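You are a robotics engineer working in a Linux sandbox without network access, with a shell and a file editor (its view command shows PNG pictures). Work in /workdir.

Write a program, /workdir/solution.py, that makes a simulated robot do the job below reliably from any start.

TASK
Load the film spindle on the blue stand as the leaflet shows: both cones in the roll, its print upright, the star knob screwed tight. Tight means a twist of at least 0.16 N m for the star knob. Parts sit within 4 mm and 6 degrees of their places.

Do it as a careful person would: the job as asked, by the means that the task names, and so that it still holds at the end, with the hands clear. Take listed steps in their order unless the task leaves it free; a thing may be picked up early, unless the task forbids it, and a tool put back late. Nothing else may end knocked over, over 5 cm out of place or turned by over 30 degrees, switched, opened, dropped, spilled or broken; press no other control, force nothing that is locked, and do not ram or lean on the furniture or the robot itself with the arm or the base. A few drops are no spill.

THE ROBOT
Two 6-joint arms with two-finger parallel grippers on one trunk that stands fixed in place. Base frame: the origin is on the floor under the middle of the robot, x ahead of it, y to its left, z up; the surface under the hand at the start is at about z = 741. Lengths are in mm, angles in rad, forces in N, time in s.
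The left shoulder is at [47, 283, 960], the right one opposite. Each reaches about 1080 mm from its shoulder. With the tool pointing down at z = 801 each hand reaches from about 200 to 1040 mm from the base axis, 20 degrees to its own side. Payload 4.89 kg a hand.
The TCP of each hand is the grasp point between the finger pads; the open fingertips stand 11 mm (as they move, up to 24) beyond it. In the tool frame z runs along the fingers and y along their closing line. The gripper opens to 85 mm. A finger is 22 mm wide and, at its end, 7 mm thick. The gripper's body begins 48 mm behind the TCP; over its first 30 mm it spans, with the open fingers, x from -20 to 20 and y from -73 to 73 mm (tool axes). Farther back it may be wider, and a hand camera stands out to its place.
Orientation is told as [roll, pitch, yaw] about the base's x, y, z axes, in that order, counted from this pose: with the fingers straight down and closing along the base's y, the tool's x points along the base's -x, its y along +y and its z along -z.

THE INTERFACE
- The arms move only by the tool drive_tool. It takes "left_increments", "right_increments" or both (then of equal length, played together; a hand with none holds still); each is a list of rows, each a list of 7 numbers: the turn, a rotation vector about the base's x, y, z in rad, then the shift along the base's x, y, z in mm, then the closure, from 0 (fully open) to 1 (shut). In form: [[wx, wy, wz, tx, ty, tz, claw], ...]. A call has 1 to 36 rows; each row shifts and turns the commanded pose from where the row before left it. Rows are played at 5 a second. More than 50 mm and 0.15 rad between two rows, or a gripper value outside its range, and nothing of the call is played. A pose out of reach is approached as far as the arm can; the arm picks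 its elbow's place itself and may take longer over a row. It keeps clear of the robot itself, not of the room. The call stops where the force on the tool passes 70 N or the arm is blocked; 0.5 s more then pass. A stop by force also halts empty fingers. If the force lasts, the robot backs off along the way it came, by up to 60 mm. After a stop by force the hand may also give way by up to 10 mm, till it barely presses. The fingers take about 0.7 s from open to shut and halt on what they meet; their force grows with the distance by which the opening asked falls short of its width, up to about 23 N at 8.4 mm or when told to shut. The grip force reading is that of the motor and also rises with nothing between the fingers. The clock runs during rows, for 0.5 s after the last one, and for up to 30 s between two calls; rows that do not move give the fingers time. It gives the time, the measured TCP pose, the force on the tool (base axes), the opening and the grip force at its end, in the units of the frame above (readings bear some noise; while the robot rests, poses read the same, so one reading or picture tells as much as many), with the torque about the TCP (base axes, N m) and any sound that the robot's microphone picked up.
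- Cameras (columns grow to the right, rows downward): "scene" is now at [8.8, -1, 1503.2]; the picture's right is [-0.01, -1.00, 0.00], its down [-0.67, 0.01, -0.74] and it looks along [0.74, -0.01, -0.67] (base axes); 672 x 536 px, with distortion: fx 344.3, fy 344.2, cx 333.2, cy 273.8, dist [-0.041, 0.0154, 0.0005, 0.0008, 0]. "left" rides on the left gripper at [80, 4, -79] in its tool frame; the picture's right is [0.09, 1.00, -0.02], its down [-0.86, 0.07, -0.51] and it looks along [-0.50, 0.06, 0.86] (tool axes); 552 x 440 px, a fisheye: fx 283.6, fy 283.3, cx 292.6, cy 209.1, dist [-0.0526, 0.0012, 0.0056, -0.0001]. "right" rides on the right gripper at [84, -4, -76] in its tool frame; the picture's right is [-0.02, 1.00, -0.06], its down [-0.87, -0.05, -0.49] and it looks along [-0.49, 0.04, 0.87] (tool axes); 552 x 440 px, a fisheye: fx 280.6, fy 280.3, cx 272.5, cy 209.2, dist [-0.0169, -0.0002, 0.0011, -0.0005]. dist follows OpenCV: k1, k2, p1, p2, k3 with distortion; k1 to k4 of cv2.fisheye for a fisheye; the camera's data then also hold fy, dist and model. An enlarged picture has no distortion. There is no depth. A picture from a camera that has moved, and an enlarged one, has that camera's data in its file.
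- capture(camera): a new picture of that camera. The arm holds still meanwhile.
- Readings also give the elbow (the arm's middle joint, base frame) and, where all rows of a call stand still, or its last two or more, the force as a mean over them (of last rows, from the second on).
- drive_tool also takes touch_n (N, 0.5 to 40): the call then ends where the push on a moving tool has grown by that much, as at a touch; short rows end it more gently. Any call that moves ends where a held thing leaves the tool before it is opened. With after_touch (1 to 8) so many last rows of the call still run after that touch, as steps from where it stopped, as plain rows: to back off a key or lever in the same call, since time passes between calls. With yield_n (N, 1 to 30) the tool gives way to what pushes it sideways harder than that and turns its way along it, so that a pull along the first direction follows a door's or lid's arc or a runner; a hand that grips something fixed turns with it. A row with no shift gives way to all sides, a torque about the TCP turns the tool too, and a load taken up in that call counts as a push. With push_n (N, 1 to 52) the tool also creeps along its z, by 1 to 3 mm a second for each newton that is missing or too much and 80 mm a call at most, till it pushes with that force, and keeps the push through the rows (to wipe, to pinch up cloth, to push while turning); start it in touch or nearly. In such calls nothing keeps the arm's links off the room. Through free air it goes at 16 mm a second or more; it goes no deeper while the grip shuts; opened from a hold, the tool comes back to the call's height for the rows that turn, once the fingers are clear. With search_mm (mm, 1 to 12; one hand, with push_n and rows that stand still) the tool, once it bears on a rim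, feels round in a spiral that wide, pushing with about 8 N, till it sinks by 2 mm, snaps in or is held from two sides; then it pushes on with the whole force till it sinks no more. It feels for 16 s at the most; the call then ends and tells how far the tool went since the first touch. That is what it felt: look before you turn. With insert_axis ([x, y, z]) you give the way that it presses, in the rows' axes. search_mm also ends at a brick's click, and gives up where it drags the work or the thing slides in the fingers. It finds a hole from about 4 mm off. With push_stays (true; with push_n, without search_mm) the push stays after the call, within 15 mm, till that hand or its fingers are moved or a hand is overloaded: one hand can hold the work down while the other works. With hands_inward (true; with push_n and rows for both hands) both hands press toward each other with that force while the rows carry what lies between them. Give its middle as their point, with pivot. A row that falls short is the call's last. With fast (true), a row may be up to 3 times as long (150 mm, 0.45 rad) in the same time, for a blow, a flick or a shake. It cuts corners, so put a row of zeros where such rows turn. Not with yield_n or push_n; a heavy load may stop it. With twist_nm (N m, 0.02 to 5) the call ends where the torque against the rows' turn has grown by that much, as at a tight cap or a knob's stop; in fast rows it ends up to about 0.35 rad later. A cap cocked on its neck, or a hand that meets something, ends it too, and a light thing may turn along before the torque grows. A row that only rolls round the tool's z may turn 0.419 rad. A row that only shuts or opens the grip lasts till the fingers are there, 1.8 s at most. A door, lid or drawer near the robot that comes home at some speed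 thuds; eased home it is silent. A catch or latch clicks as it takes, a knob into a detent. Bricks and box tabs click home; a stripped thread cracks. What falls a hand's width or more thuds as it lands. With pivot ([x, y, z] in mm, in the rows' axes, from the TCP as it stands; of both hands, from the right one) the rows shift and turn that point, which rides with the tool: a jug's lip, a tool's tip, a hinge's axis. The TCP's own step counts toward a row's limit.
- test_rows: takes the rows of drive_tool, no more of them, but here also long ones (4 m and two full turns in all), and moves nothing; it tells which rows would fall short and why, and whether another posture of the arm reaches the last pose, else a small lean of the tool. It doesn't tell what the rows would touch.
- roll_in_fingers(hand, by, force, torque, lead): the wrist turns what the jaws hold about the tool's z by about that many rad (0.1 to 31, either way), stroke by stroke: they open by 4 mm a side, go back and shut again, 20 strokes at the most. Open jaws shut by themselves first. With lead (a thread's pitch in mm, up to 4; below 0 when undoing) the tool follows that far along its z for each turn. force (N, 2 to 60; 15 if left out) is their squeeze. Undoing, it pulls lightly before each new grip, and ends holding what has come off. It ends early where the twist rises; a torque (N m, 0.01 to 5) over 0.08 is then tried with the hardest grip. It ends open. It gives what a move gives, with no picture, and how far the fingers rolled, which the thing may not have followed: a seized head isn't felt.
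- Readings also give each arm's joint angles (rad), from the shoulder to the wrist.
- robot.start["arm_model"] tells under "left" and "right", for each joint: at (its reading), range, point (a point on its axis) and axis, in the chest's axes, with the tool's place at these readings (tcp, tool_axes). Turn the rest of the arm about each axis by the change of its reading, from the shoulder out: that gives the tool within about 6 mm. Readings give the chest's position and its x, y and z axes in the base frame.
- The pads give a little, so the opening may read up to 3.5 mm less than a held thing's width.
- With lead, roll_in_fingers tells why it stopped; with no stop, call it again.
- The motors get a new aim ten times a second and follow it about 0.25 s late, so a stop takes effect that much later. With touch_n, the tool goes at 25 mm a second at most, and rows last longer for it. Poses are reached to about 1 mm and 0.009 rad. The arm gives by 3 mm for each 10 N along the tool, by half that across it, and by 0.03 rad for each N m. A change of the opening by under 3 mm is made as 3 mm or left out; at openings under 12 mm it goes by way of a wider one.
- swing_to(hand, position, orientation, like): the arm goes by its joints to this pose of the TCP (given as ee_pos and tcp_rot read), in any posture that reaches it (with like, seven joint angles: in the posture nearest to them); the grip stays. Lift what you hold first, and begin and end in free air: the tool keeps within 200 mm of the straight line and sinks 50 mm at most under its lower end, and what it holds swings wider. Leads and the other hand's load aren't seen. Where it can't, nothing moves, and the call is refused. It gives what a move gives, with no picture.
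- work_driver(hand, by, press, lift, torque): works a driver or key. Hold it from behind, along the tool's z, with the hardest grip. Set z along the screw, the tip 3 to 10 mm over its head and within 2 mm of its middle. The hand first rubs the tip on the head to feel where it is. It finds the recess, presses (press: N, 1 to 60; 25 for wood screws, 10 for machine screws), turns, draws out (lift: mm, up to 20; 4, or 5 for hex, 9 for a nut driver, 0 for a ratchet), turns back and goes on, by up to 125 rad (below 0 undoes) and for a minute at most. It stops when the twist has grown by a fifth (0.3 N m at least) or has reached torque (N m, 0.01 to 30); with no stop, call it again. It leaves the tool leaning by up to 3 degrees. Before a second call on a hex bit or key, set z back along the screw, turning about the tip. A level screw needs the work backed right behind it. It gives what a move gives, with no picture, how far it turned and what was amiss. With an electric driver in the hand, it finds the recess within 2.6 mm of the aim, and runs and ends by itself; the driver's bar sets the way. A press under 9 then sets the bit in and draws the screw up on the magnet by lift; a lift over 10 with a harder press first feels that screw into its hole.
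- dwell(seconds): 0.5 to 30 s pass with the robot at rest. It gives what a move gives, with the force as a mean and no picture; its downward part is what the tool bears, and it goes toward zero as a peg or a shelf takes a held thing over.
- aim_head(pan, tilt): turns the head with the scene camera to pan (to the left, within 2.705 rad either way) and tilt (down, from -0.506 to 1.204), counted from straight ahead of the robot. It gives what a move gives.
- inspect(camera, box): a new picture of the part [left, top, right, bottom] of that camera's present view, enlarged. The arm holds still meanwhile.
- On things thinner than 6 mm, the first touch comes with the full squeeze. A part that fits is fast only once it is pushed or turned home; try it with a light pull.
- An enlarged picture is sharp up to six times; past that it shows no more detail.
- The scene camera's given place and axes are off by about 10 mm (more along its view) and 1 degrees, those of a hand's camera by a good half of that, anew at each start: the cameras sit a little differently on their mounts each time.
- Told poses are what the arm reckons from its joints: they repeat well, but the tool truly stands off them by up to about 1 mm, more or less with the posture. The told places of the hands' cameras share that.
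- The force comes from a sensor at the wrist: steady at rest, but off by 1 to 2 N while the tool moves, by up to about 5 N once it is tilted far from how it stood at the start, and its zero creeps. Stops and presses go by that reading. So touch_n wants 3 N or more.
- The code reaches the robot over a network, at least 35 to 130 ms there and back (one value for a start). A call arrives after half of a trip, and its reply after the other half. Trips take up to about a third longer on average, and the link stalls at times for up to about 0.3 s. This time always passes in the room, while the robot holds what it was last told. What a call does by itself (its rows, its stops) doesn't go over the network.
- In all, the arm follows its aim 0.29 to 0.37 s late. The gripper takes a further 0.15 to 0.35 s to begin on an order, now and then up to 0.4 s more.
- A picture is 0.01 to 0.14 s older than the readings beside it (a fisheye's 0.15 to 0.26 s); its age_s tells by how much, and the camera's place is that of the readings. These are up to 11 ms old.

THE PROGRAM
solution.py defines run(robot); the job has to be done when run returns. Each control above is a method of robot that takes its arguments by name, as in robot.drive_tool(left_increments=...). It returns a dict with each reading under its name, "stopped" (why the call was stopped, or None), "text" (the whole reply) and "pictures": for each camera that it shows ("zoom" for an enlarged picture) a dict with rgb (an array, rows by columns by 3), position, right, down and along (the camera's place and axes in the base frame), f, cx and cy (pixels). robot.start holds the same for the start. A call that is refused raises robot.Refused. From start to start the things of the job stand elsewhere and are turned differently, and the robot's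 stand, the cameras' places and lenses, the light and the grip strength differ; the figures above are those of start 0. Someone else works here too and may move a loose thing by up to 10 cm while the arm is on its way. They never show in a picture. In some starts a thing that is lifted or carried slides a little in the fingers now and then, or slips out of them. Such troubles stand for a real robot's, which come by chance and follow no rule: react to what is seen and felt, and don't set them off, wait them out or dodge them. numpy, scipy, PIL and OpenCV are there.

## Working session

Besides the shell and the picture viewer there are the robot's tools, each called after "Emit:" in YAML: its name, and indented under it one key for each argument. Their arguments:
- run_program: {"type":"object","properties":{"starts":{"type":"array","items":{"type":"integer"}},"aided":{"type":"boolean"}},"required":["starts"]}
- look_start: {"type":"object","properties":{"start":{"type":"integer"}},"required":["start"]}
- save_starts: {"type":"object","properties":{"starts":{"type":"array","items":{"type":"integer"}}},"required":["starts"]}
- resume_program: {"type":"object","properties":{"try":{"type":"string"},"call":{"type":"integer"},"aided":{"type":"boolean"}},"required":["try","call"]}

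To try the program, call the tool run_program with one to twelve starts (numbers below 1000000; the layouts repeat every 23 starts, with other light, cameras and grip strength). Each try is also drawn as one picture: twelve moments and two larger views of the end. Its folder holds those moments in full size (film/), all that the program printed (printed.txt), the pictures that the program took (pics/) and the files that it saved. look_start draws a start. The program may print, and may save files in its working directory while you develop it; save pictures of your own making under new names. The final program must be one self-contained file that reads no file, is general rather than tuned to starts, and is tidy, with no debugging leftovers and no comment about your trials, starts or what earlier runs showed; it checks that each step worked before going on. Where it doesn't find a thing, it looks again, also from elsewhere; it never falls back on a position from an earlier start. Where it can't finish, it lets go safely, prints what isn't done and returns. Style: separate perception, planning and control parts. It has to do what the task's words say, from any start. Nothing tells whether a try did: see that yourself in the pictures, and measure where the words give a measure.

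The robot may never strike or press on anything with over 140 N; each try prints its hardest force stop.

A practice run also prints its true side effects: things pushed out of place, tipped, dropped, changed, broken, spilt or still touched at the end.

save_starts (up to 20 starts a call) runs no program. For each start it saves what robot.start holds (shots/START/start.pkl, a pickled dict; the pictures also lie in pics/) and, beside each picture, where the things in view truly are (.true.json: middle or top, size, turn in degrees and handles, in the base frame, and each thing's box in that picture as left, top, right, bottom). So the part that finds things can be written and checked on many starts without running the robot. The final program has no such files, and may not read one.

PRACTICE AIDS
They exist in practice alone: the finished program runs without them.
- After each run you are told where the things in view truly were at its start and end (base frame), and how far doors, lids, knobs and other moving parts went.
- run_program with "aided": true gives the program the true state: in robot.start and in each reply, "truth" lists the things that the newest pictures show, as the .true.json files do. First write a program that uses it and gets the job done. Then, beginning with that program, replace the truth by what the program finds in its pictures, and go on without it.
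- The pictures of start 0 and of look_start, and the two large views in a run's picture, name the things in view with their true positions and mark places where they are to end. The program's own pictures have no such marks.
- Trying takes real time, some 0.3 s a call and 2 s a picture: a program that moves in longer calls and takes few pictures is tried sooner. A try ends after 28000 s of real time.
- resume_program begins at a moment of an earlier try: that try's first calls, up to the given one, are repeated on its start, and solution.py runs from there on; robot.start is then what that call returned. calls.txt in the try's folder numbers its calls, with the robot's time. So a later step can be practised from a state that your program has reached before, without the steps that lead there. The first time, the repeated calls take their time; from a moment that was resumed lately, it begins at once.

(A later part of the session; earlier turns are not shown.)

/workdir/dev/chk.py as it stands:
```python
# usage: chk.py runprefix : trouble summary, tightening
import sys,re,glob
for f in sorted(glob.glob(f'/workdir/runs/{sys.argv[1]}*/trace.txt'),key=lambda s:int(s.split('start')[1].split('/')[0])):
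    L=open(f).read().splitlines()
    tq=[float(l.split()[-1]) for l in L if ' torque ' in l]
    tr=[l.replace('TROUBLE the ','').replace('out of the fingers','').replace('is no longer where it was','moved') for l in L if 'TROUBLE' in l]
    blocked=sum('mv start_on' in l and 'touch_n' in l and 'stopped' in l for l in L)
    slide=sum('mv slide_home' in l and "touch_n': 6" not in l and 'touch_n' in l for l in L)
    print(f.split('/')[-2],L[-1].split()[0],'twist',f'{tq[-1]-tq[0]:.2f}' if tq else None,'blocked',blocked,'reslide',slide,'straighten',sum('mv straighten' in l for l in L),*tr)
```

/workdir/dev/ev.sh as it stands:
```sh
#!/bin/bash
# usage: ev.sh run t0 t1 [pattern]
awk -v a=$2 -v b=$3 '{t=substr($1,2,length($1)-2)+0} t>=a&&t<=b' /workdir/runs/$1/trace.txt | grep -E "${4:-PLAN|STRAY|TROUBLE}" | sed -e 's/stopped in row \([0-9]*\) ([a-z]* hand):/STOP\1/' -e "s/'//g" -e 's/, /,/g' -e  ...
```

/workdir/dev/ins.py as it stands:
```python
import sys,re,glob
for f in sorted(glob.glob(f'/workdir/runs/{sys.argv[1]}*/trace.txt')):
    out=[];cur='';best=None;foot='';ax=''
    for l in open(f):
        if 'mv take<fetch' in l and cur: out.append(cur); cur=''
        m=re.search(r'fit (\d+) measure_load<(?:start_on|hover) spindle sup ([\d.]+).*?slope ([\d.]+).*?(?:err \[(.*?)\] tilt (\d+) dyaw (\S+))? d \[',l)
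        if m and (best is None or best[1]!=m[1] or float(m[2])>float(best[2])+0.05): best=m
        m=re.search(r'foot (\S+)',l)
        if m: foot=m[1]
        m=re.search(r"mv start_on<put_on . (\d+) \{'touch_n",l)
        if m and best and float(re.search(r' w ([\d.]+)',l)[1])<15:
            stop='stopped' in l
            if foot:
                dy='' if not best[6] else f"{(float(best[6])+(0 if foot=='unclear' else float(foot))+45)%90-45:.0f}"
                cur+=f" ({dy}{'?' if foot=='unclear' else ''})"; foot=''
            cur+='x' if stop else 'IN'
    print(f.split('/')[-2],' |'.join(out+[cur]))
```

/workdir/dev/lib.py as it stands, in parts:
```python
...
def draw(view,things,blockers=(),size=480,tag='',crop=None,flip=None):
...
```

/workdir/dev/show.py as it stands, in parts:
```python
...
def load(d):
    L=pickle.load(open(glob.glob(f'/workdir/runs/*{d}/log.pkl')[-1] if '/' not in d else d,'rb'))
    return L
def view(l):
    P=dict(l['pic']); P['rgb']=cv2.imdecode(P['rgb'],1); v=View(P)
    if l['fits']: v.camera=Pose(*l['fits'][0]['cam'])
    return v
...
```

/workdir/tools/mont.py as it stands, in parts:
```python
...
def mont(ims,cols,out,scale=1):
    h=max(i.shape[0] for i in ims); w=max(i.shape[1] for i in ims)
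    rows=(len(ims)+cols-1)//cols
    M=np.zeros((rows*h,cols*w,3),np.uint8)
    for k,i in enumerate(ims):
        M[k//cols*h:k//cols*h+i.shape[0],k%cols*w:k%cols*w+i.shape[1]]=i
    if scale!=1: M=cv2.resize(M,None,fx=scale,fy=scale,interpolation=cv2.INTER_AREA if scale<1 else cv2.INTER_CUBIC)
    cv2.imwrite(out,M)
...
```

Emit:
run_program:
  starts: [94,95,96,97,98,99,100,101,102,103,104,105]

```text
start 94: the program ran to its end; ended at 621 s after 262 calls; force stops 0; side effects: none; picture: runs/033_start94/film.png
truly, at the start (base frame, mm): 
truly, at the end (base frame, mm): spindle middle [738.0, 71.0, 862.0], turned 59.0 degrees; brass pulley middle [738.0, 71.0, 783.0], turned -70.0 degrees; side plate middle [739.0, 71.0, 809.0], turned -170.0 degrees; printed film roll middle [739.0, 72.0, 868.0], turned -12.0 degrees; side plate middle [738.0, 71.0, 927.0], turned -60.0 degrees; red brake disc middle [739.0, 71.0, 951.0], turned -75.0 degrees; star knob middle [738.0, 71.0, 966.0], turned 101.0 degrees
Done: the spindle is loaded and the star knob is tight.

start 95: the program ran to its end; ended at 705 s after 299 calls; force stops 0; side effects: none; picture: runs/033_start95/film.png
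truly, at the start (base frame, mm): 
truly, at the end (base frame, mm): spindle middle [766.0, -49.0, 854.0], turned 39.0 degrees; brass pulley middle [766.0, -49.0, 775.0], turned -159.0 degrees; side plate middle [766.0, -49.0, 801.0], turned 128.0 degrees; printed film roll middle [766.0, -50.0, 860.0], turned 158.0 degrees; side plate middle [766.0, -49.0, 919.0], turned -132.0 degrees; red brake disc middle [766.0, -49.0, 943.0], turned 109.0 degrees; star knob middle [766.0, -49.0, 958.0], turned -60.0 degrees
Trouble: the side plate slipped out of the fingers.
Trouble: the side plate slipped out of the fingers.
Done: the spindle is loaded and the star knob is tight.

start 96: the program ran to its end; ended at 716 s after 324 calls; force stops 0; side effects: none; picture: runs/033_start96/film.png
truly, at the start (base frame, mm): 
truly, at the end (base frame, mm): spindle middle [851.0, -6.0, 855.0], turned 48.0 degrees; brass pulley middle [851.0, -6.0, 777.0], turned -87.0 degrees; side plate middle [851.0, -6.0, 803.0], turned -166.0 degrees; printed film roll middle [851.0, -5.0, 861.0], turned 113.0 degrees; side plate middle [851.0, -5.0, 920.0], turned -74.0 degrees; red brake disc middle [851.0, -6.0, 943.0], turned -81.0 degrees; star knob middle [851.0, -6.0, 959.0], turned -34.0 degrees
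Done: the spindle is loaded and the star knob is tight.

start 97: the program ran to its end; ended at 794 s after 328 calls; force stops 0; side effects: none; picture: runs/033_start97/film.png
truly, at the start (base frame, mm): 
truly, at the end (base frame, mm): spindle middle [750.0, 189.0, 858.0], turned -169.0 degrees; brass pulley middle [751.0, 189.0, 782.0], turned 46.0 degrees; side plate middle [750.0, 189.0, 807.0], turned 126.0 degrees; printed film roll middle [750.0, 190.0, 864.0], turned -90.0 degrees; side plate middle [750.0, 189.0, 922.0], turned -50.0 degrees; red brake disc middle [750.0, 189.0, 945.0], turned -69.0 degrees; star knob middle [750.0, 189.0, 960.0], turned 46.0 degrees
Trouble: the film roll is no longer where it was.
Trouble: the side plate slipped out of the fingers.
Trouble: the side plate slipped out of the fingers.
Done: the spindle is loaded and the star knob is tight.

start 98: the program ran to its end; ended at 611 s after 259 calls; force stops 0; side effects: none; picture: runs/033_start98/film.png
truly, at the start (base frame, mm): spindle middle [856.0, 94.0, 852.0], turned -78.0 degrees; brass pulley middle [654.0, 104.0, 747.0], turned 145.0 degrees; side plate middle [729.0, 358.0, 760.0], turned -20.0 degrees; printed film roll middle [904.0, -254.0, 803.0], turned -143.0 degrees; side plate middle [694.0, -397.0, 760.0], turned -84.0 degrees; red brake disc middle [701.0, -210.0, 745.0], turned -157.0 degrees; star knob middle [619.0, -198.0, 751.0], turned 174.0 degrees; loading stand middle [735.0, -22.0, 754.0], turned -147.0 degrees; spindle holder middle [856.0, 94.0, 753.0], turned -76.0 degrees
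truly, at the end (base frame, mm): spindle middle [735.0, -22.0, 854.0], turned -61.0 degrees; brass pulley middle [735.0, -22.0, 779.0], turned 142.0 degrees; side plate middle [735.0, -22.0, 803.0], turned -40.0 degrees; printed film roll middle [735.0, -21.0, 860.0], turned -128.0 degrees; side plate middle [735.0, -22.0, 916.0], turned -73.0 degrees; red brake disc middle [735.0, -22.0, 939.0], turned -161.0 degrees; star knob middle [735.0, -22.0, 953.0], turned 60.0 degrees
Done: the spindle is loaded and the star knob is tight.

start 99: the program ran to its end; ended at 567 s after 253 calls; force stops 0; side effects: none; picture: runs/033_start99/film.png
truly, at the start (base frame, mm): spindle middle [937.0, 52.0, 850.0], turned 81.0 degrees; brass pulley middle [767.0, -208.0, 745.0], turned 171.0 degrees; side plate middle [727.0, 181.0, 758.0], turned 51.0 degrees; printed film roll middle [911.0, -264.0, 801.0], turned -28.0 degrees; side plate middle [720.0, -406.0, 758.0], turned -82.0 degrees; red brake disc middle [894.0, 194.0, 743.0], turned -102.0 degrees; star knob middle [633.0, -221.0, 750.0], turned -111.0 degrees
truly, at the end (base frame, mm): spindle middle [803.0, -69.0, 852.0], turned 79.0 degrees; brass pulley middle [803.0, -69.0, 777.0], turned 152.0 degrees; side plate middle [803.0, -69.0, 802.0], turned 48.0 degrees; printed film roll middle [803.0, -69.0, 858.0], turned -31.0 degrees; side plate middle [803.0, -69.0, 915.0], turned -73.0 degrees; red brake disc middle [803.0, -69.0, 937.0], turned -108.0 degrees; star knob middle [803.0, -69.0, 952.0], turned -102.0 degrees
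Done: the spindle is loaded and the star knob is tight.

start 100: the program ran to its end; ended at 706 s after 284 calls; force stops 0; side effects: none; picture: runs/033_start100/film.png
truly, at the start (base frame, mm): 
truly, at the end (base frame, mm): spindle middle [756.0, 124.0, 846.0], turned 54.0 degrees; brass pulley middle [756.0, 125.0, 771.0], turned -63.0 degrees; side plate middle [756.0, 124.0, 795.0], turned -141.0 degrees; printed film roll middle [757.0, 125.0, 852.0], turned -68.0 degrees; side plate middle [756.0, 125.0, 909.0], turned -54.0 degrees; red brake disc middle [756.0, 124.0, 932.0], turned -161.0 degrees; star knob middle [756.0, 124.0, 947.0], turned 27.0 degrees
Trouble: the brass pulley slipped out of the fingers.
Done: the spindle is loaded and the star knob is tight.

start 101: the program ran to its end; ended at 764 s after 309 calls; force stops 0; side effects: none; picture: runs/033_start101/film.png
truly, at the start (base frame, mm): spindle middle [750.0, 172.0, 850.0], turned -177.0 degrees; brass pulley middle [764.0, -208.0, 745.0], turned -125.0 degrees; side plate middle [804.0, 334.0, 757.0], turned 50.0 degrees; printed film roll middle [934.0, -254.0, 801.0], turned 117.0 degrees; side plate middle [729.0, -328.0, 757.0], turned -96.0 degrees; red brake disc middle [848.0, 107.0, 743.0], turned 55.0 degrees; star knob middle [693.0, -201.0, 749.0], turned 12.0 degrees; spindle holder middle [750.0, 172.0, 751.0], turned -90.0 degrees
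truly, at the end (base frame, mm): spindle middle [824.0, -57.0, 852.0], turned 127.0 degrees; brass pulley middle [823.0, -57.0, 777.0], turned -124.0 degrees; side plate middle [824.0, -57.0, 801.0], turned 31.0 degrees; printed film roll middle [824.0, -57.0, 857.0], turned 115.0 degrees; side plate middle [823.0, -57.0, 914.0], turned -85.0 degrees; red brake disc middle [823.0, -57.0, 936.0], turned 66.0 degrees; star knob middle [824.0, -57.0, 951.0], turned 19.0 degrees
Trouble: the brass pulley is no longer where it was.
Done: the spindle is loaded and the star knob is tight.

start 102: the program ran to its end; ended at 602 s after 263 calls; force stops 0; side effects: none; picture: runs/033_start102/film.png
truly, at the start (base frame, mm): spindle middle [914.0, 293.0, 841.0], turned 64.0 degrees; brass pulley middle [726.0, 308.0, 737.0], turned 140.0 degrees; side plate middle [739.0, 487.0, 750.0], turned -132.0 degrees; printed film roll middle [921.0, 2.0, 792.0], turned 134.0 degrees; side plate middle [882.0, -195.0, 750.0], turned -80.0 degrees; red brake disc middle [604.0, 135.0, 735.0], turned -72.0 degrees; star knob middle [719.0, -38.0, 742.0], turned 147.0 degrees
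truly, at the end (base frame, mm): spindle middle [809.0, 126.0, 843.0], turned 47.0 degrees; brass pulley middle [809.0, 126.0, 769.0], turned 137.0 degrees; side plate middle [809.0, 126.0, 793.0], turned -150.0 degrees; printed film roll middle [809.0, 125.0, 848.0], turned 133.0 degrees; side plate middle [809.0, 126.0, 904.0], turned -68.0 degrees; red brake disc middle [809.0, 126.0, 926.0], turned -74.0 degrees; star knob middle [809.0, 126.0, 941.0], turned -64.0 degrees
Done: the spindle is loaded and the star knob is tight.

start 103: the program ran to its end; ended at 687 s after 294 calls; force stops 0; side effects: none; picture: runs/033_start103/film.png
truly, at the start (base frame, mm): spindle middle [751.0, 301.0, 860.0], turned 70.0 degrees; brass pulley middle [653.0, 302.0, 752.0], turned -50.0 degrees; side plate middle [695.0, 490.0, 765.0], turned -41.0 degrees; printed film roll middle [964.0, -132.0, 809.0], turned 85.0 degrees; side plate middle [755.0, -263.0, 765.0], turned -126.0 degrees; red brake disc middle [630.0, -125.0, 750.0], turned -125.0 degrees; star knob middle [722.0, -57.0, 756.0], turned 140.0 degrees; spindle holder middle [751.0, 301.0, 758.0], turned -107.0 degrees
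truly, at the end (base frame, mm): spindle middle [807.0, 113.0, 862.0], turned 92.0 degrees; brass pulley middle [806.0, 113.0, 785.0], turned -54.0 degrees; side plate middle [807.0, 114.0, 810.0], turned -61.0 degrees; printed film roll middle [807.0, 114.0, 868.0], turned 86.0 degrees; side plate middle [807.0, 114.0, 927.0], turned -117.0 degrees; red brake disc middle [807.0, 114.0, 950.0], turned -114.0 degrees; star knob middle [807.0, 113.0, 965.0], turned -79.0 degrees
Trouble: the fingers did not get the side plate.
Done: the spindle is loaded and the star knob is tight.

start 104: the program ran to its end; ended at 629 s after 264 calls; force stops 0; side effects: none; picture: runs/033_start104/film.png
truly, at the start (base frame, mm): spindle middle [879.0, 249.0, 860.0], turned 26.0 degrees; brass pulley middle [768.0, 216.0, 755.0], turned 152.0 degrees; side plate middle [705.0, 401.0, 768.0], turned 116.0 degrees; printed film roll middle [901.0, -135.0, 811.0], turned -146.0 degrees; side plate middle [711.0, -140.0, 768.0], turned -96.0 degrees; red brake disc middle [989.0, -9.0, 753.0], turned 55.0 degrees; star knob middle [589.0, 25.0, 759.0], turned -96.0 degrees; loading stand middle [834.0, 36.0, 762.0], turned -49.0 degrees; spindle holder middle [878.0, 249.0, 761.0], turned -65.0 degrees
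truly, at the end (base frame, mm): spindle middle [834.0, 36.0, 862.0], turned 37.0 degrees; brass pulley middle [834.0, 36.0, 787.0], turned 149.0 degrees; side plate middle [834.0, 37.0, 811.0], turned 94.0 degrees; printed film roll middle [834.0, 37.0, 868.0], turned -145.0 degrees; side plate middle [834.0, 37.0, 925.0], turned -98.0 degrees; red brake disc middle [834.0, 37.0, 947.0], turned 38.0 degrees; star knob middle [834.0, 36.0, 962.0], turned 172.0 degrees
Done: the spindle is loaded and the star knob is tight.

start 105: the program ran to its end; ended at 587 s after 262 calls; force stops 0; side effects: none; picture: runs/033_start105/film.png
truly, at the start (base frame, mm): spindle middle [934.0, 165.0, 849.0], turned -101.0 degrees; brass pulley middle [761.0, 233.0, 745.0], turned -120.0 degrees; side plate middle [675.0, 352.0, 757.0], turned -165.0 degrees; printed film roll middle [922.0, -125.0, 800.0], turned 146.0 degrees; side plate middle [694.0, -323.0, 757.0], turned -96.0 degrees; red brake disc middle [800.0, -124.0, 743.0], turned 178.0 degrees; star knob middle [695.0, -126.0, 749.0], turned -96.0 degrees; loading stand middle [707.0, 67.0, 752.0], turned -120.0 degrees; spindle holder middle [934.0, 165.0, 751.0], turned -97.0 degrees
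truly, at the end (base frame, mm): spindle middle [707.0, 67.0, 851.0], turned -124.0 degrees; brass pulley middle [708.0, 67.0, 777.0], turned -139.0 degrees; side plate middle [707.0, 67.0, 801.0], turned 177.0 degrees; printed film roll middle [708.0, 67.0, 857.0], turned 144.0 degrees; side plate middle [707.0, 67.0, 913.0], turned -85.0 degrees; red brake disc middle [707.0, 67.0, 935.0], turned 174.0 degrees; star knob middle [707.0, 67.0, 950.0], turned -26.0 degrees
Done: the spindle is loaded and the star knob is tight.
```

```bash
cd /workdir && python3 dev/chk.py 033 | cut -c1-70;  python3 dev/ins.py 033 | awk '{printf "%s ", $2 $3 $4}'; echo; dev/ev.sh 033_start101 100 330 | cut -c1-190; cat > dev/ends.py <<'EOF'
from show import *
ims=[]
for d in sorted(glob.glob(f'/workdir/runs/{sys.argv[1]}*')):
    L=load(d+'/log.pkl')
    l=[l for l in L if l['tag']=='measure_fitted<inspect' and l['fits'][0]['fit'][0]=='film roll'][-1]
    ims.append(draw(view(l),[],[],300,d.split('_')[-1]))
mont(ims,6,'/workdir/my/m1.png')
EOF
cd dev; python3 ends.py 033
```

```text
033_start94 [621] twist 0.24 blocked 0 reslide 0 straighten 0
033_start95 [705] twist 0.26 blocked 0 reslide 0 straighten 0 [187] si
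033_start96 [716] twist 0.25 blocked 0 reslide 0 straighten 0
033_start97 [794] twist 0.29 blocked 0 reslide 0 straighten 0 [189] fi
033_start98 [611] twist 0.25 blocked 0 reslide 0 straighten 0
033_start99 [567] twist 0.27 blocked 0 reslide 0 straighten 0
033_start100 [706] twist 0.25 blocked 0 reslide 0 straighten 0 [133] b
033_start101 [764] twist 0.25 blocked 2 reslide 0 straighten 0 [133] b
033_start102 [602] twist 0.28 blocked 0 reslide 0 straighten 0
033_start103 [687] twist 0.25 blocked 0 reslide 4 straighten 0 [181] f
033_start104 [629] twist 0.29 blocked 0 reslide 0 straighten 0
033_start105 [587] twist 0.27 blocked 1 reslide 0 straighten 0
()IN| ()IN| ()IN| ()IN| ()IN| ()x()IN| ()IN| ()IN| ()IN| ()IN| ()IN| ()IN| 
[120] PLAN fitting 22 pulley sup 0.79 at [763.7 -208.5 738.3] slope 0.1>175 -> 2.7 left pulley lean 42 az -45 spot 0 to pulley at [823.2 -56.7 770.1] slope 0.0>0 az -30
[133] TROUBLE the pulley is no longer where it was
[166] STRAY [29,30] [808.4 -276.9 743.8] pulley sup 0.93 at [807.1 -275.4 738.3] slope 0.7>-174 
[166] PLAN fitting 30 pulley sup 0.93 at [807.1 -275.4 738.3] slope 0.7>-174 None
[166] PLAN detour 30 pulley sup 0.93 at [807.1 -275.4 738.3] slope 0.7>-174 -> 1.3 right pulley lean 0 az 30 spot 0 to pulley at [670. -98. 738.3] slope 0.0>0 az 30
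[220] STRAY [35,36] [667.9 -98.2 743.9] pulley sup 0.92 at [669.9 -97.9 738.1] slope 0.6>-149 
[220] PLAN fitting 36 pulley sup 0.92 at [669.9 -97.9 738.1] slope 0.6>-149 -> 0.8 right pulley lean 42 az 15 spot 0 to pulley at [823.2 -56.7 770.1] slope 0.0>0 az 15
[266] PLAN fitting 41 plate~ sup 0.69 at [798.6 334.5 738.3] slope 0.1>114 -> 0.8 left plate~ lean 42 az 0 spot 0 to plate~ at [823.2 -56.7 781.5] slope 0.0>0 az -15
[313] PLAN fitting 47 roll sup 0.76 at [938. -255.5 738.3] slope 0.2>97 -> 0.8 right roll lean 42 az 0 spot 1 to roll at [823.2 -56.7 794.9] slope 0.0>0 az 0
```

View /workdir/my/m1.png

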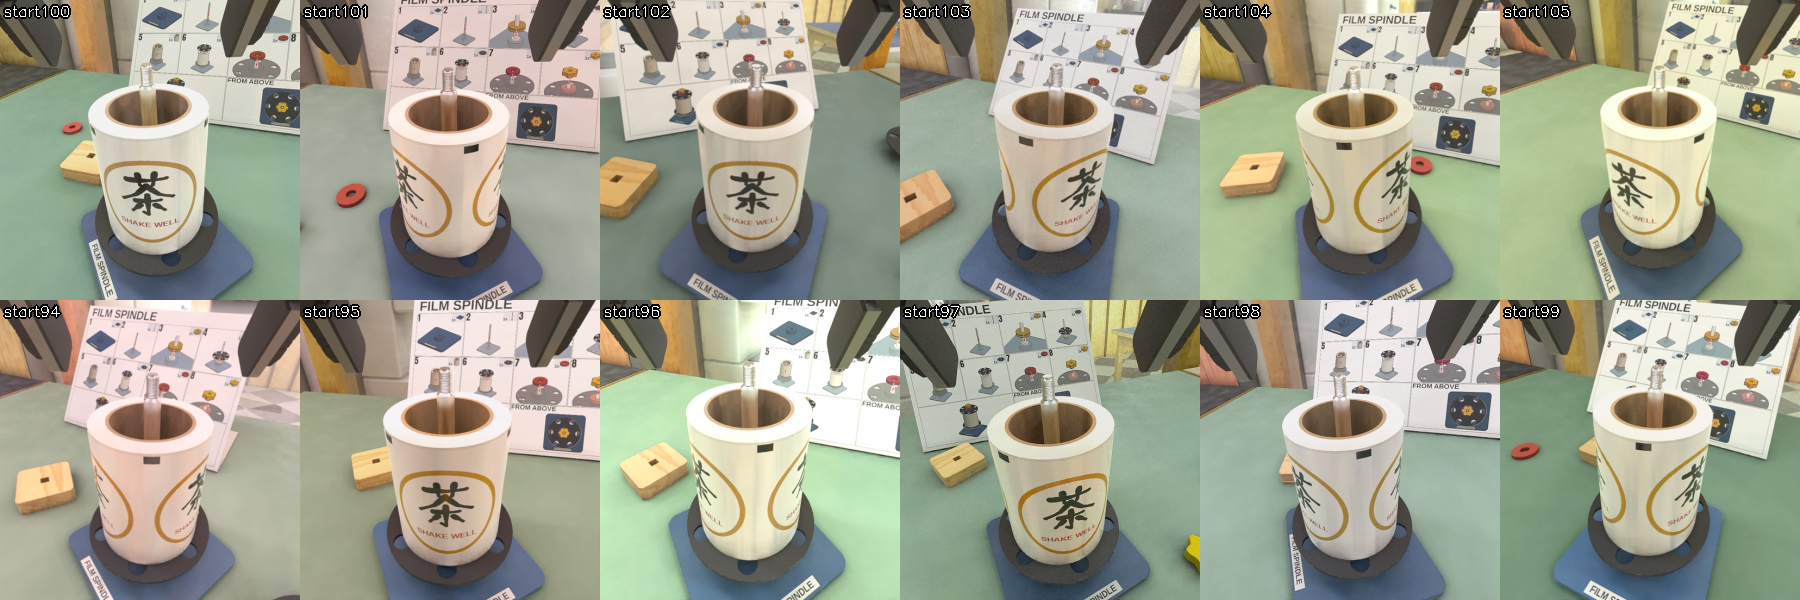

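```bash
cd /workdir && dev/ev.sh 033_start103 0 900 "slide_home|measure_fitted<inspect" | awk -f dev/best.awk | grep -B2 -A12 "touch_n: 8" | cut -c1-150 | grep -v "put_on . 3 p"
```

```text
[339] fit 51 measure_load<slide_home plate sup 0.45 at [806.6 114. 911. ] slope 0.1>-84 d [0.2 0.2 0.4]
[342] mv slide_home<put_on r 4 {touch_n: 8} p [805.6,112.5,962.0] r [-0.003,-0.346,0.518] F [0.4,0.4,0.8] Tz 0.02 w 39.6 STOP4 the 
[343] fit 52 measure_load<slide_home plate sup 0.49 at [806.7 114.1 911.4] slope 0.5>28 d [-0.7 -0.1 0.3]
[347] mv slide_home<put_on r 4 {touch_n: 10} p [805.4,112.5,962.0] r [-0.009,-0.358,0.52] F [0.1,0.4,0.4] Tz 0.01 w 39.6 STOP4 the 
[348] fit 53 measure_load<slide_home plate sup 0.51 at [807.1 114.2 911.4] slope 0.4>39 d [0. 0. -0.2]
[351] mv slide_home<put_on r 4 {touch_n: 12} p [805.0,111.8,961.8] r [-0.009,-0.365,0.522] F [0.7,0.6,1.1] Tz 0.01 w 39.2 STOP4 the 
[353] fit 54 measure_load<slide_home plate sup 0.49 at [806.7 113.5 911.1] slope 0.2>-0 d [-0.3 -0.3 -0. ]
[356] mv slide_home<put_on r 3 {touch_n: 5} p [804.8,112.3,961.6] r [-0.012,-0.372,0.522] F [0.6,0.3,1.0] Tz 0.04 w 39.2 STOP3 the 
```

Emit:
run_program:
  starts: [106,108,110,111,115,116,117,118,119,120,123,129]

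```text
start 106: the program ran to its end; ended at 649 s after 271 calls; force stops 0; side effects: none; picture: runs/034_start106/film.png
truly, at the start (base frame, mm): 
truly, at the end (base frame, mm): spindle middle [771.0, -145.0, 860.0], turned 95.0 degrees; brass pulley middle [771.0, -145.0, 786.0], turned -176.0 degrees; side plate middle [771.0, -144.0, 810.0], turned 40.0 degrees; printed film roll middle [771.0, -144.0, 866.0], turned -177.0 degrees; side plate middle [771.0, -144.0, 922.0], turned -60.0 degrees; red brake disc middle [771.0, -144.0, 944.0], turned 41.0 degrees; star knob middle [771.0, -145.0, 959.0], turned -57.0 degrees
Done: the spindle is loaded and the star knob is tight.

start 108: the program ran to its end; ended at 648 s after 287 calls; force stops 0; side effects: none; picture: runs/034_start108/film.png
truly, at the start (base frame, mm): 
truly, at the end (base frame, mm): spindle middle [865.0, -55.0, 858.0], turned -109.0 degrees; brass pulley middle [865.0, -56.0, 782.0], turned -45.0 degrees; side plate middle [865.0, -55.0, 806.0], turned 125.0 degrees; printed film roll middle [866.0, -55.0, 864.0], turned -166.0 degrees; side plate middle [865.0, -56.0, 922.0], turned -69.0 degrees; red brake disc middle [865.0, -55.0, 945.0], turned -75.0 degrees; star knob middle [865.0, -55.0, 960.0], turned 163.0 degrees
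Done: the spindle is loaded and the star knob is tight.

start 110: the program ran to its end; ended at 648 s after 263 calls; force stops 0; side effects: none; picture: runs/034_start110/film.png
truly, at the start (base frame, mm): 
truly, at the end (base frame, mm): spindle middle [783.0, 25.0, 848.0], turned -143.0 degrees; brass pulley middle [784.0, 25.0, 771.0], turned -62.0 degrees; side plate middle [783.0, 25.0, 796.0], turned 163.0 degrees; printed film roll middle [783.0, 26.0, 854.0], turned 137.0 degrees; side plate middle [783.0, 25.0, 911.0], turned -95.0 degrees; red brake disc middle [783.0, 25.0, 934.0], turned 121.0 degrees; star knob middle [783.0, 25.0, 949.0], turned -82.0 degrees
Done: the spindle is loaded and the star knob is tight.

start 111: the program ran to its end; ended at 692 s after 298 calls; force stops 0; side effects: none; picture: runs/034_start111/film.png
truly, at the start (base frame, mm): 
truly, at the end (base frame, mm): spindle middle [758.0, 80.0, 855.0], turned -130.0 degrees; brass pulley middle [758.0, 80.0, 780.0], turned -28.0 degrees; side plate middle [758.0, 80.0, 804.0], turned -21.0 degrees; printed film roll middle [759.0, 80.0, 861.0], turned -104.0 degrees; side plate middle [758.0, 80.0, 919.0], turned -68.0 degrees; red brake disc middle [758.0, 80.0, 941.0], turned 112.0 degrees; star knob middle [758.0, 80.0, 956.0], turned -81.0 degrees
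Trouble: the side plate slipped out of the fingers.
Trouble: the film roll is no longer where it was.
Done: the spindle is loaded and the star knob is tight.

start 115: the program ran to its end; ended at 678 s after 283 calls; force stops 0; side effects: none; picture: runs/034_start115/film.png
truly, at the start (base frame, mm): 
truly, at the end (base frame, mm): spindle middle [798.0, -111.0, 859.0], turned 51.0 degrees; brass pulley middle [799.0, -111.0, 781.0], turned 27.0 degrees; side plate middle [798.0, -111.0, 806.0], turned 7.0 degrees; printed film roll middle [798.0, -111.0, 865.0], turned 75.0 degrees; side plate middle [798.0, -111.0, 923.0], turned -77.0 degrees; red brake disc middle [798.0, -111.0, 947.0], turned -57.0 degrees; star knob middle [798.0, -111.0, 962.0], turned -40.0 degrees
Trouble: the film roll slipped out of the fingers.
Done: the spindle is loaded and the star knob is tight.

start 116: the program ran to its end; ended at 763 s after 346 calls; force stops 0; side effects: none; picture: runs/034_start116/film.png
truly, at the start (base frame, mm): 
truly, at the end (base frame, mm): spindle middle [879.0, -11.0, 847.0], turned 81.0 degrees; brass pulley middle [879.0, -11.0, 772.0], turned -29.0 degrees; side plate middle [879.0, -11.0, 796.0], turned 132.0 degrees; printed film roll middle [880.0, -11.0, 853.0], turned 15.0 degrees; side plate middle [879.0, -11.0, 910.0], turned -57.0 degrees; red brake disc middle [879.0, -11.0, 933.0], turned 39.0 degrees; star knob middle [879.0, -11.0, 948.0], turned -96.0 degrees
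Trouble: the star knob is no longer where it was.
Done: the spindle is loaded and the star knob is tight.

start 117: the program ran to its end; ended at 618 s after 258 calls; force stops 0; side effects: none; picture: runs/034_start117/film.png
truly, at the start (base frame, mm): 
truly, at the end (base frame, mm): spindle middle [738.0, 70.0, 862.0], turned 59.0 degrees; brass pulley middle [738.0, 71.0, 783.0], turned -76.0 degrees; side plate middle [738.0, 70.0, 809.0], turned -169.0 degrees; printed film roll middle [738.0, 71.0, 868.0], turned -15.0 degrees; side plate middle [738.0, 70.0, 927.0], turned -67.0 degrees; red brake disc middle [738.0, 70.0, 951.0], turned -76.0 degrees; star knob middle [738.0, 70.0, 966.0], turned 95.0 degrees
Done: the spindle is loaded and the star knob is tight.

start 118: the program ran to its end; ended at 612 s after 259 calls; force stops 0; side effects: none; picture: runs/034_start118/film.png
truly, at the start (base frame, mm): 
truly, at the end (base frame, mm): spindle middle [766.0, -49.0, 854.0], turned 39.0 degrees; brass pulley middle [766.0, -49.0, 775.0], turned -156.0 degrees; side plate middle [766.0, -49.0, 801.0], turned 133.0 degrees; printed film roll middle [766.0, -48.0, 860.0], turned 164.0 degrees; side plate middle [766.0, -49.0, 919.0], turned -104.0 degrees; red brake disc middle [766.0, -49.0, 943.0], turned 109.0 degrees; star knob middle [766.0, -49.0, 958.0], turned -62.0 degrees
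Done: the spindle is loaded and the star knob is tight.

start 119: the program ran to its end; ended at 3582 s after 1700 calls; force stops 1, the hardest at 70 N; side effects: none; picture: runs/034_start119/film.png
truly, at the start (base frame, mm): 
truly, at the end (base frame, mm): spindle middle [851.0, -5.0, 855.0], turned 53.0 degrees; brass pulley middle [851.0, -5.0, 777.0], turned -68.0 degrees; side plate middle [851.0, -5.0, 803.0], turned -171.0 degrees; printed film roll middle [852.0, -5.0, 861.0], turned 94.0 degrees; side plate middle [851.0, -5.0, 920.0], turned -78.0 degrees; red brake disc middle [851.0, -5.0, 943.0], turned -74.0 degrees; star knob middle [851.0, -5.0, 959.0], turned -53.0 degrees
Trouble: no arm can bring the film roll to the stand.
Trouble: no arm can bring the film roll to the stand.
Trouble: no arm can bring the film roll to the stand.
Trouble: no arm can bring the film roll to the stand.
Trouble: the side plate is nowhere to be seen.
Trouble: the fingers did not get the red disc.
Trouble: the star knob does not get tight.
Trouble: the star knob does not get tight.
Trouble: the star knob does not get tight.
Trouble: the star knob does not get tight.
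Trouble: the star knob does not get tight.
Trouble: the star knob does not get tight.
Trouble: the star knob does not get tight.
Trouble: the star knob could not be fitted.
Not done: star knob.

start 120: the program ran to its end; ended at 620 s after 259 calls; force stops 0; side effects: none; picture: runs/034_start120/film.png
truly, at the start (base frame, mm): 
truly, at the end (base frame, mm): spindle middle [750.0, 189.0, 858.0], turned -169.0 degrees; brass pulley middle [750.0, 190.0, 782.0], turned 60.0 degrees; side plate middle [751.0, 189.0, 807.0], turned 118.0 degrees; printed film roll middle [751.0, 190.0, 864.0], turned -103.0 degrees; side plate middle [750.0, 190.0, 922.0], turned -52.0 degrees; red brake disc middle [750.0, 190.0, 945.0], turned -68.0 degrees; star knob middle [750.0, 189.0, 960.0], turned 48.0 degrees
Done: the spindle is loaded and the star knob is tight.

start 123: the program ran to its end; ended at 633 s after 266 calls; force stops 0; side effects: none; picture: runs/034_start123/film.png
truly, at the start (base frame, mm): 
truly, at the end (base frame, mm): spindle middle [756.0, 124.0, 846.0], turned 54.0 degrees; brass pulley middle [756.0, 125.0, 771.0], turned -63.0 degrees; side plate middle [756.0, 124.0, 795.0], turned -141.0 degrees; printed film roll middle [757.0, 124.0, 852.0], turned -70.0 degrees; side plate middle [756.0, 124.0, 909.0], turned -54.0 degrees; red brake disc middle [756.0, 124.0, 932.0], turned -161.0 degrees; star knob middle [756.0, 124.0, 947.0], turned 26.0 degrees
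Done: the spindle is loaded and the star knob is tight.

start 129: the program ran to its end; ended at 658 s after 261 calls; force stops 0; side effects: none; picture: runs/034_start129/film.png
truly, at the start (base frame, mm): 
truly, at the end (base frame, mm): spindle middle [771.0, -145.0, 860.0], turned 95.0 degrees; brass pulley middle [771.0, -145.0, 786.0], turned -177.0 degrees; side plate middle [771.0, -145.0, 810.0], turned 46.0 degrees; printed film roll middle [771.0, -145.0, 866.0], turned -178.0 degrees; side plate middle [771.0, -145.0, 922.0], turned -62.0 degrees; red brake disc middle [771.0, -145.0, 944.0], turned 40.0 degrees; star knob middle [771.0, -145.0, 959.0], turned -11.0 degrees
Done: the spindle is loaded and the star knob is tight.
```

```bash
cd /workdir && ls && ls runs | tail -15 && cat runs/034_start119/printed.txt | head -60
```

```text
__pycache__
bak
build.sh
dev
exp
my
pics
runs
shots
solution.py
src
start0
tools
033_start97
033_start98
033_start99
034_start106
034_start108
034_start110
034_start111
034_start115
034_start116
034_start117
034_start118
034_start119
034_start120
034_start123
034_start129
Trouble: no arm can bring the film roll to the stand.
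Trouble: no arm can bring the film roll to the stand.
Trouble: no arm can bring the film roll to the stand.
Trouble: no arm can bring the film roll to the stand.
Trouble: the side plate is nowhere to be seen.
Trouble: the fingers did not get the red disc.
Trouble: the star knob does not get tight.
Trouble: the star knob does not get tight.
Trouble: the star knob does not get tight.
Trouble: the star knob does not get tight.
Trouble: the star knob does not get tight.
Trouble: the star knob does not get tight.
Trouble: the star knob does not get tight.
Trouble: the star knob could not be fitted.
Not done: star knob.
```

```bash
cd /workdir && cat src/50_job.py
```

```text
class Job:
    """Runs the leaflet's steps, checking each."""
    TRIES = 7
    THREAD_PITCH, MOST_TURNS = 1.5, 10
    SNUG_TWIST, TIGHT_TWIST = 0.11, 0.24
    # Offsets (ahead, aside, turn) for further tries when a part does not go on at once.
    NUDGES = [(0, 0, 0), (0, 0, 0), (1, 0, 0), (-1, 0, 0), (0, 1, 0), (0, -1, 0), (0, 0, 1), (0, 0, -1),
              (-1, 0, 1), (1, 0, -1), (2, 0, 0), (-2, 0, 0)]

    def __init__(self, robot):
        self.bench = Bench()
        self.body = Body(robot, self.bench)
        self.planner, self.lookout = self.body.planner, Lookout(self.body, self.bench)

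    def stand(self, arm):
        return self.lookout.stands[arm.side]

    # ---- taking a part

    def take(self, arm, thing, grip):
        """Has a last look at the thing, then grips it."""
        self.body.park(but=arm)
        arm.open(grip.opening)
        self.body.travel(arm, grip.stand_off)
        grip = grip.moved(thing, self.lookout.measure_loose(arm, thing))
        arm.move(grip.above)
        if arm.feel(grip.pose, 4):
            if arm.pose.pos[2] > grip.pose.pos[2] + 3:
                raise Trouble(f"the fingers met something on their way down to the {thing.shape.name}")
            arm.move(arm.pose.shifted(UP))
        arm.shut()
        self.bench.forget(thing)
        if abs(arm.hand.opening - grip.width) > 4:
            raise Trouble(f"the fingers did not get the {thing.shape.name}")
        closing = arm.pose.rot[:, 1]
        arm.hold(grip.thing.shifted(closing * ((arm.pose.pos - grip.pose.pos) @ closing)))

    def set_down(self, arm, put):
        """Lowers the part by feel from a height that allows for its having swung."""
        pose, lift = put.pose, UP * (20 + 0.55 * put.thing.shape.height)
        self.body.travel(arm, self.planner.arms[arm.side].within_reach(pose.shifted(lift)))
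        if slope(put.thing.axis) < DEG:
            self.lookout.measure_load(arm)
            pose = self.aligned(arm, put.thing.bottom)
            arm.move(pose.shifted(20 * UP))
        arm.feel(pose.shifted(-8 * UP), 7)
        self.bench.note([arm.load])
        self.body.let_go(arm)

    def fetch(self, step, trusting):
        """Takes the step's part with a grip that serves for fitting it, laying it or another anew if need be."""
        for _ in range(4):
            thing, examined = self.lookout.locate(step.shape, trusting)
            direct = self.planner.fitting(step, thing)
            transfer = direct or self.planner.detour(step, thing)
            if not transfer:
                obstacle = self.planner.clearing(step, thing)
                if not obstacle:
                    break
                (thing, transfer), examined = obstacle, False
            arm, grip = self.body.arms[transfer.take.side], transfer.take
            if not examined:
                seen = self.lookout.confirm(arm, thing)
                thing, grip = seen, grip.moved(thing, seen)
            self.take(arm, thing, grip)
            if direct:
                return arm, transfer.put
            self.set_down(arm, transfer.put)
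            trusting = False
        raise Trouble(f"no arm can bring the {step.name} to the stand")

    # ---- fitting a part

    def aligned(self, arm, foot, twist=0.0):
        """The tool's pose that holds the part upright on foot, the spindle square with its socket."""
        load = arm.load
        pose = arm.pose.turned(np.cross(load.axis, UP), load.bottom).shifted(foot - load.bottom)
        if load.shape is not SPINDLE:
            return pose
        least = wrap(self.stand(arm).yaw - load.yaw, SPINDLE.period) + twist
        poses = [pose.turned(UP * angle, foot) for angle in (least, least - np.sign(least) * SPINDLE.period)]
        costs = [self.planner.cost(arm.side, each, arm.hand.opening) for each in poses]
        return poses[int(abs(least) > 10 * DEG and costs[1] + 2 < costs[0])]

    def carry_low(self, arm, rot, foot):
        """Carries the heavy spindle by feel, so low that it cannot fall far; tells whether it got there."""
        for _ in range(5):
            way = self.planner.level_way(arm.side, arm.pose, arm.holding_at(rot, foot), arm.hand.opening, arm.held)
            if not way:
                break
            if way[0].pos[2] > arm.pose.pos[2] + 5:
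                arm.move(way[0], stride=20)
            elif not arm.feel(way[1], 4, stride=10):
                return True
            self.lookout.measure_load(arm)
        return False

    def carry(self, arm, rot, foot):
        """Brings the part's underside to foot, or over it, with the tool's axes at rot."""
        if arm.held.shape is not SPINDLE:
            self.body.travel(arm, arm.holding_at(rot, foot))
        elif slope(arm.load.axis) > 5 * DEG or not self.carry_low(arm, rot, foot):
            self.body.travel(arm, arm.holding_at(rot, foot + 80 * UP))  # it may slide far down in the fingers

    def hover(self, arm, step, put, height, nudge, twist, hang):
        """Holds the part upright at that height over the socket or the spindle's tip, as the hand sees them.

        hang is how far the part has been felt to reach under the pads, or None.
        """
        for _ in range(4):
            view = self.lookout.measure_load(arm)
            foot = np.append(self.lookout.measure_axis(arm, view), height) + nudge
            if hang:
                arm.hold(arm.load.shifted(view.at_height(arm.load.bottom, arm.hand.pads[2] - hang) - arm.load.bottom))
            before, pose = arm.pose, self.aligned(arm, foot, twist)
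            if step.shape is not SPINDLE and abs(slope(-pose.rot[:, 2]) - put.lean) > 12 * DEG:
                raise Trouble(f"the {step.name} has swung in the fingers")
            arm.move(pose, stride=20)
            change = pose.apply(HAND_EYE) - before.apply(HAND_EYE)
            if norm(change if step.shape is SPINDLE else change[:2]) < 8:
                break
        arm.trim(foot - arm.load.bottom)

    def start_on(self, arm, step, put):
        """Carries the part over the stand and starts it into the socket or onto the spindle."""
        stand, hang = self.stand(arm), None
        mouth = stand.top if step.shape is SPINDLE else seated(STEPS[0], stand).top
        depth, play = {SPINDLE: (7, 0.7), KNOB: (3, 1.3)}.get(step.shape, (10, 3))
        self.carry(arm, put.pose.rot, mouth + 18 * UP)
        for ahead, aside, twist in self.NUDGES:
            nudge = turn(UP * put.azimuth) @ (ahead, aside, 0) * play
            self.hover(arm, step, put, mouth[2] + 7, nudge, 3 * DEG * twist, hang)
            above = arm.pose
            if not arm.feel(above.shifted(-UP * (7 + depth)), 3.5, stride=min(play * 1.5, 3)):
                return
            if step.shape is SPINDLE:
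                hang = arm.hand.pads[2] - mouth[2]
            if step.shape is not KNOB:
                arm.move(above)
            elif arm.feel(above, 6):
                return  # the thread has already caught
        raise Trouble(f"the {step.name} does not go on")

    def slide_home(self, arm, step):
        """Takes the part down till it is felt to rest on its seat, easing it wherever it binds."""
        seat = seated(step, self.stand(arm)).bottom
        for force in (6, 8, 10, 12):
            rests = arm.feel(arm.pose.shifted(UP * (seat[2] - 6 - arm.load.bottom[2])), force)
            if rests and arm.load.bottom[2] < seat[2] + 2:
                return
            arm.move(arm.pose.shifted(3 * UP))
            self.lookout.measure_load(arm)
            arm.move(self.aligned(arm, np.append(seat[:2], arm.load.bottom[2])))
        arm.feel(arm.pose.shifted(-8 * UP), 5)

    def put_on(self, step, trusting):
        """Fetches the part and puts it on; one that does not go on is set down again."""
        arm, put = self.fetch(step, trusting)
        try:
            self.start_on(arm, step, put)
        except Trouble:
            back = arm.held and self.planner.detour(step, arm.load, {put: 0.0})
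            if back:
                self.set_down(arm, back.put)
            raise
        if step.shape is KNOB:
            self.start_thread(arm, put)
        else:
            self.slide_home(arm, step)
            self.body.let_go(arm)

    # ---- screwing the knob down

    def start_thread(self, arm, put):
        """Sets the knob lightly on the spindle's tip and turns it in, so that the thread has it."""
        arm.feel(arm.pose.shifted(-6 * UP), 3.5, stride=1)
        stroke = self.planner.stroke(arm.side, standing(KNOB, arm.load.bottom, arm.load.scale), [put.lean])
        middle = (stroke.start + stroke.end) / 2
        self.turn_in(arm, stroke.end - middle - wrap(arm.azimuth - middle))

    def turn_in(self, arm, angle):
        """Turns the held knob along its thread; tells whether it became snug."""
        return arm.swivel(arm.load.bottom, angle, self.THREAD_PITCH, twist_nm=self.SNUG_TWIST)

    def grip_knob(self, arm, step):
        """Measures the knob on the spindle and takes it at the start of a stroke; gives the stroke."""
        seat = seated(step, self.stand(arm))
        knob = seat.shifted(UP * (arm.load.bottom - seat.bottom if arm.held else 12))
        stroke = self.planner.stroke(arm.side, knob)
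        grip = Grip(arm.side, knob, stroke.lean, (stroke.start + stroke.end) / 2)
        if not arm.held:
            self.body.travel(arm, grip.above)
        arm.open(grip.opening)
        arm.move(grip.pose)
        seen = self.lookout.measure_fitted(arm, step)
        if not seen:
            raise Trouble("the star knob is not on the spindle")
        grip = grip._replace(thing=seat.shifted(UP * (seen.bottom - seat.bottom)), azimuth=stroke.start)
        arm.move(grip.pose)
        arm.shut()
        if abs(arm.hand.opening - grip.width) > 4:
            raise Trouble("the fingers did not get the star knob")
        arm.hold(grip.thing)
        return stroke

    def tighten(self, arm):
        """Turns the knob on by small steps; tells whether it then bore the twist asked for."""
        knob = arm.load
        arm.open(arm.hand.opening + 20)
        arm.swivel(knob.bottom, 0.15)
        idle = arm.torque(knob.bottom)
        arm.shut()
        arm.hold(knob)
        for _ in range(8):
            arm.swivel(knob.bottom, -0.05)
            if arm.torque(knob.bottom) - idle >= self.TIGHT_TWIST:
                return True
        return False

    def screw_down(self, arm, step):
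        turned = 0.0
        while turned < self.MOST_TURNS * 2 * np.pi:
            stroke = self.grip_knob(arm, step)
            snug = self.turn_in(arm, stroke.end - stroke.start)
            if snug and self.is_down(arm, step, arm.load) and self.tighten(arm):
                self.body.let_go(arm)
                return
            turned += max(stroke.start - stroke.end, 1)
        raise Trouble("the star knob does not get tight")

    # ---- checking

    def is_down(self, arm, step, part):
        return abs(part.bottom[2] - seated(step, self.stand(arm)).bottom[2]) < 4

    def straighten(self, arm, part):
        """Takes the spindle, which leans with that part, by its top and sets it upright."""
        top = seated(STEPS[-1], self.stand(arm)).shifted(2 * UP)
        stroke = self.planner.stroke(arm.side, top)
        upright = Grip(arm.side, top, stroke.lean, (stroke.start + stroke.end) / 2).pose
        leaning = upright.shifted(part.axis * (1, 1, 0) * (STEPS[-1].seat - STAND.height))
        self.body.travel(arm, leaning.shifted(25 * UP))
        if not arm.feel(leaning, 4):
            arm.shut()
            arm.move(upright, stride=3)
        self.body.let_go(arm)

    def inspect(self, arm, step):
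        """The step's part as it sits on the spindle, or None; a leaning spindle is set right."""
        seat, part = seated(step, self.stand(arm)), None
        for azimuth in (0, 30, -30):
            target = seat.on_axis(30) if step.shape is SPINDLE else seat.middle
            self.body.face(arm, target, azimuth, 35, 150 + 1.5 * step.shape.radius)
            part = self.lookout.measure_fitted(arm, step)
            if part and self.is_down(arm, step, part):
                if slope(part.axis) < 1.2 * DEG:
                    break
                self.straighten(arm, part)
            elif azimuth:
                break
        return part

    # ---- the steps

    def working_arm(self):
        return min(self.body.arms.values(), key=lambda arm: norm(arm.pose.pos - self.bench.stand.top))

    def free_hands(self):
        """Lowers whatever is still held till it rests, and lets go."""
        for arm in self.body.arms.values():
            if arm.held:
                arm.feel(arm.pose.shifted(UP * (self.bench.z - 5 - arm.load.points()[:, 2].min())), 4)
            if arm.closure > 0:
                self.body.let_go(arm)

    def fit(self, step):
        part = None
        for attempt in range(self.TRIES):
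            tight = step.shape is not KNOB
            with tolerated():
                if tight or not part:
                    self.put_on(step, trusting=attempt == 0)
                if not tight:
                    self.screw_down(self.working_arm(), step)
                    tight = True
            with tolerated():
                self.free_hands()
                arm = self.working_arm()
                part = self.inspect(arm, step)
                if part and tight and self.is_down(arm, step, part):
                    self.bench.stack.append(seated(step, self.bench.stand))
                    return
        raise Trouble(f"the {step.name} could not be fitted")


def run(robot):
    job = Job(robot)
    with tolerated():
        job.lookout.prepare()
        for step in STEPS:
            job.fit(step)
    with tolerated():
        job.free_hands()
        job.body.park()
    undone = ", ".join(step.name for step in STEPS[len(job.bench.stack):])
    print(f"Not done: {undone}." if undone else "Done: the spindle is loaded and the star knob is tight.")
```

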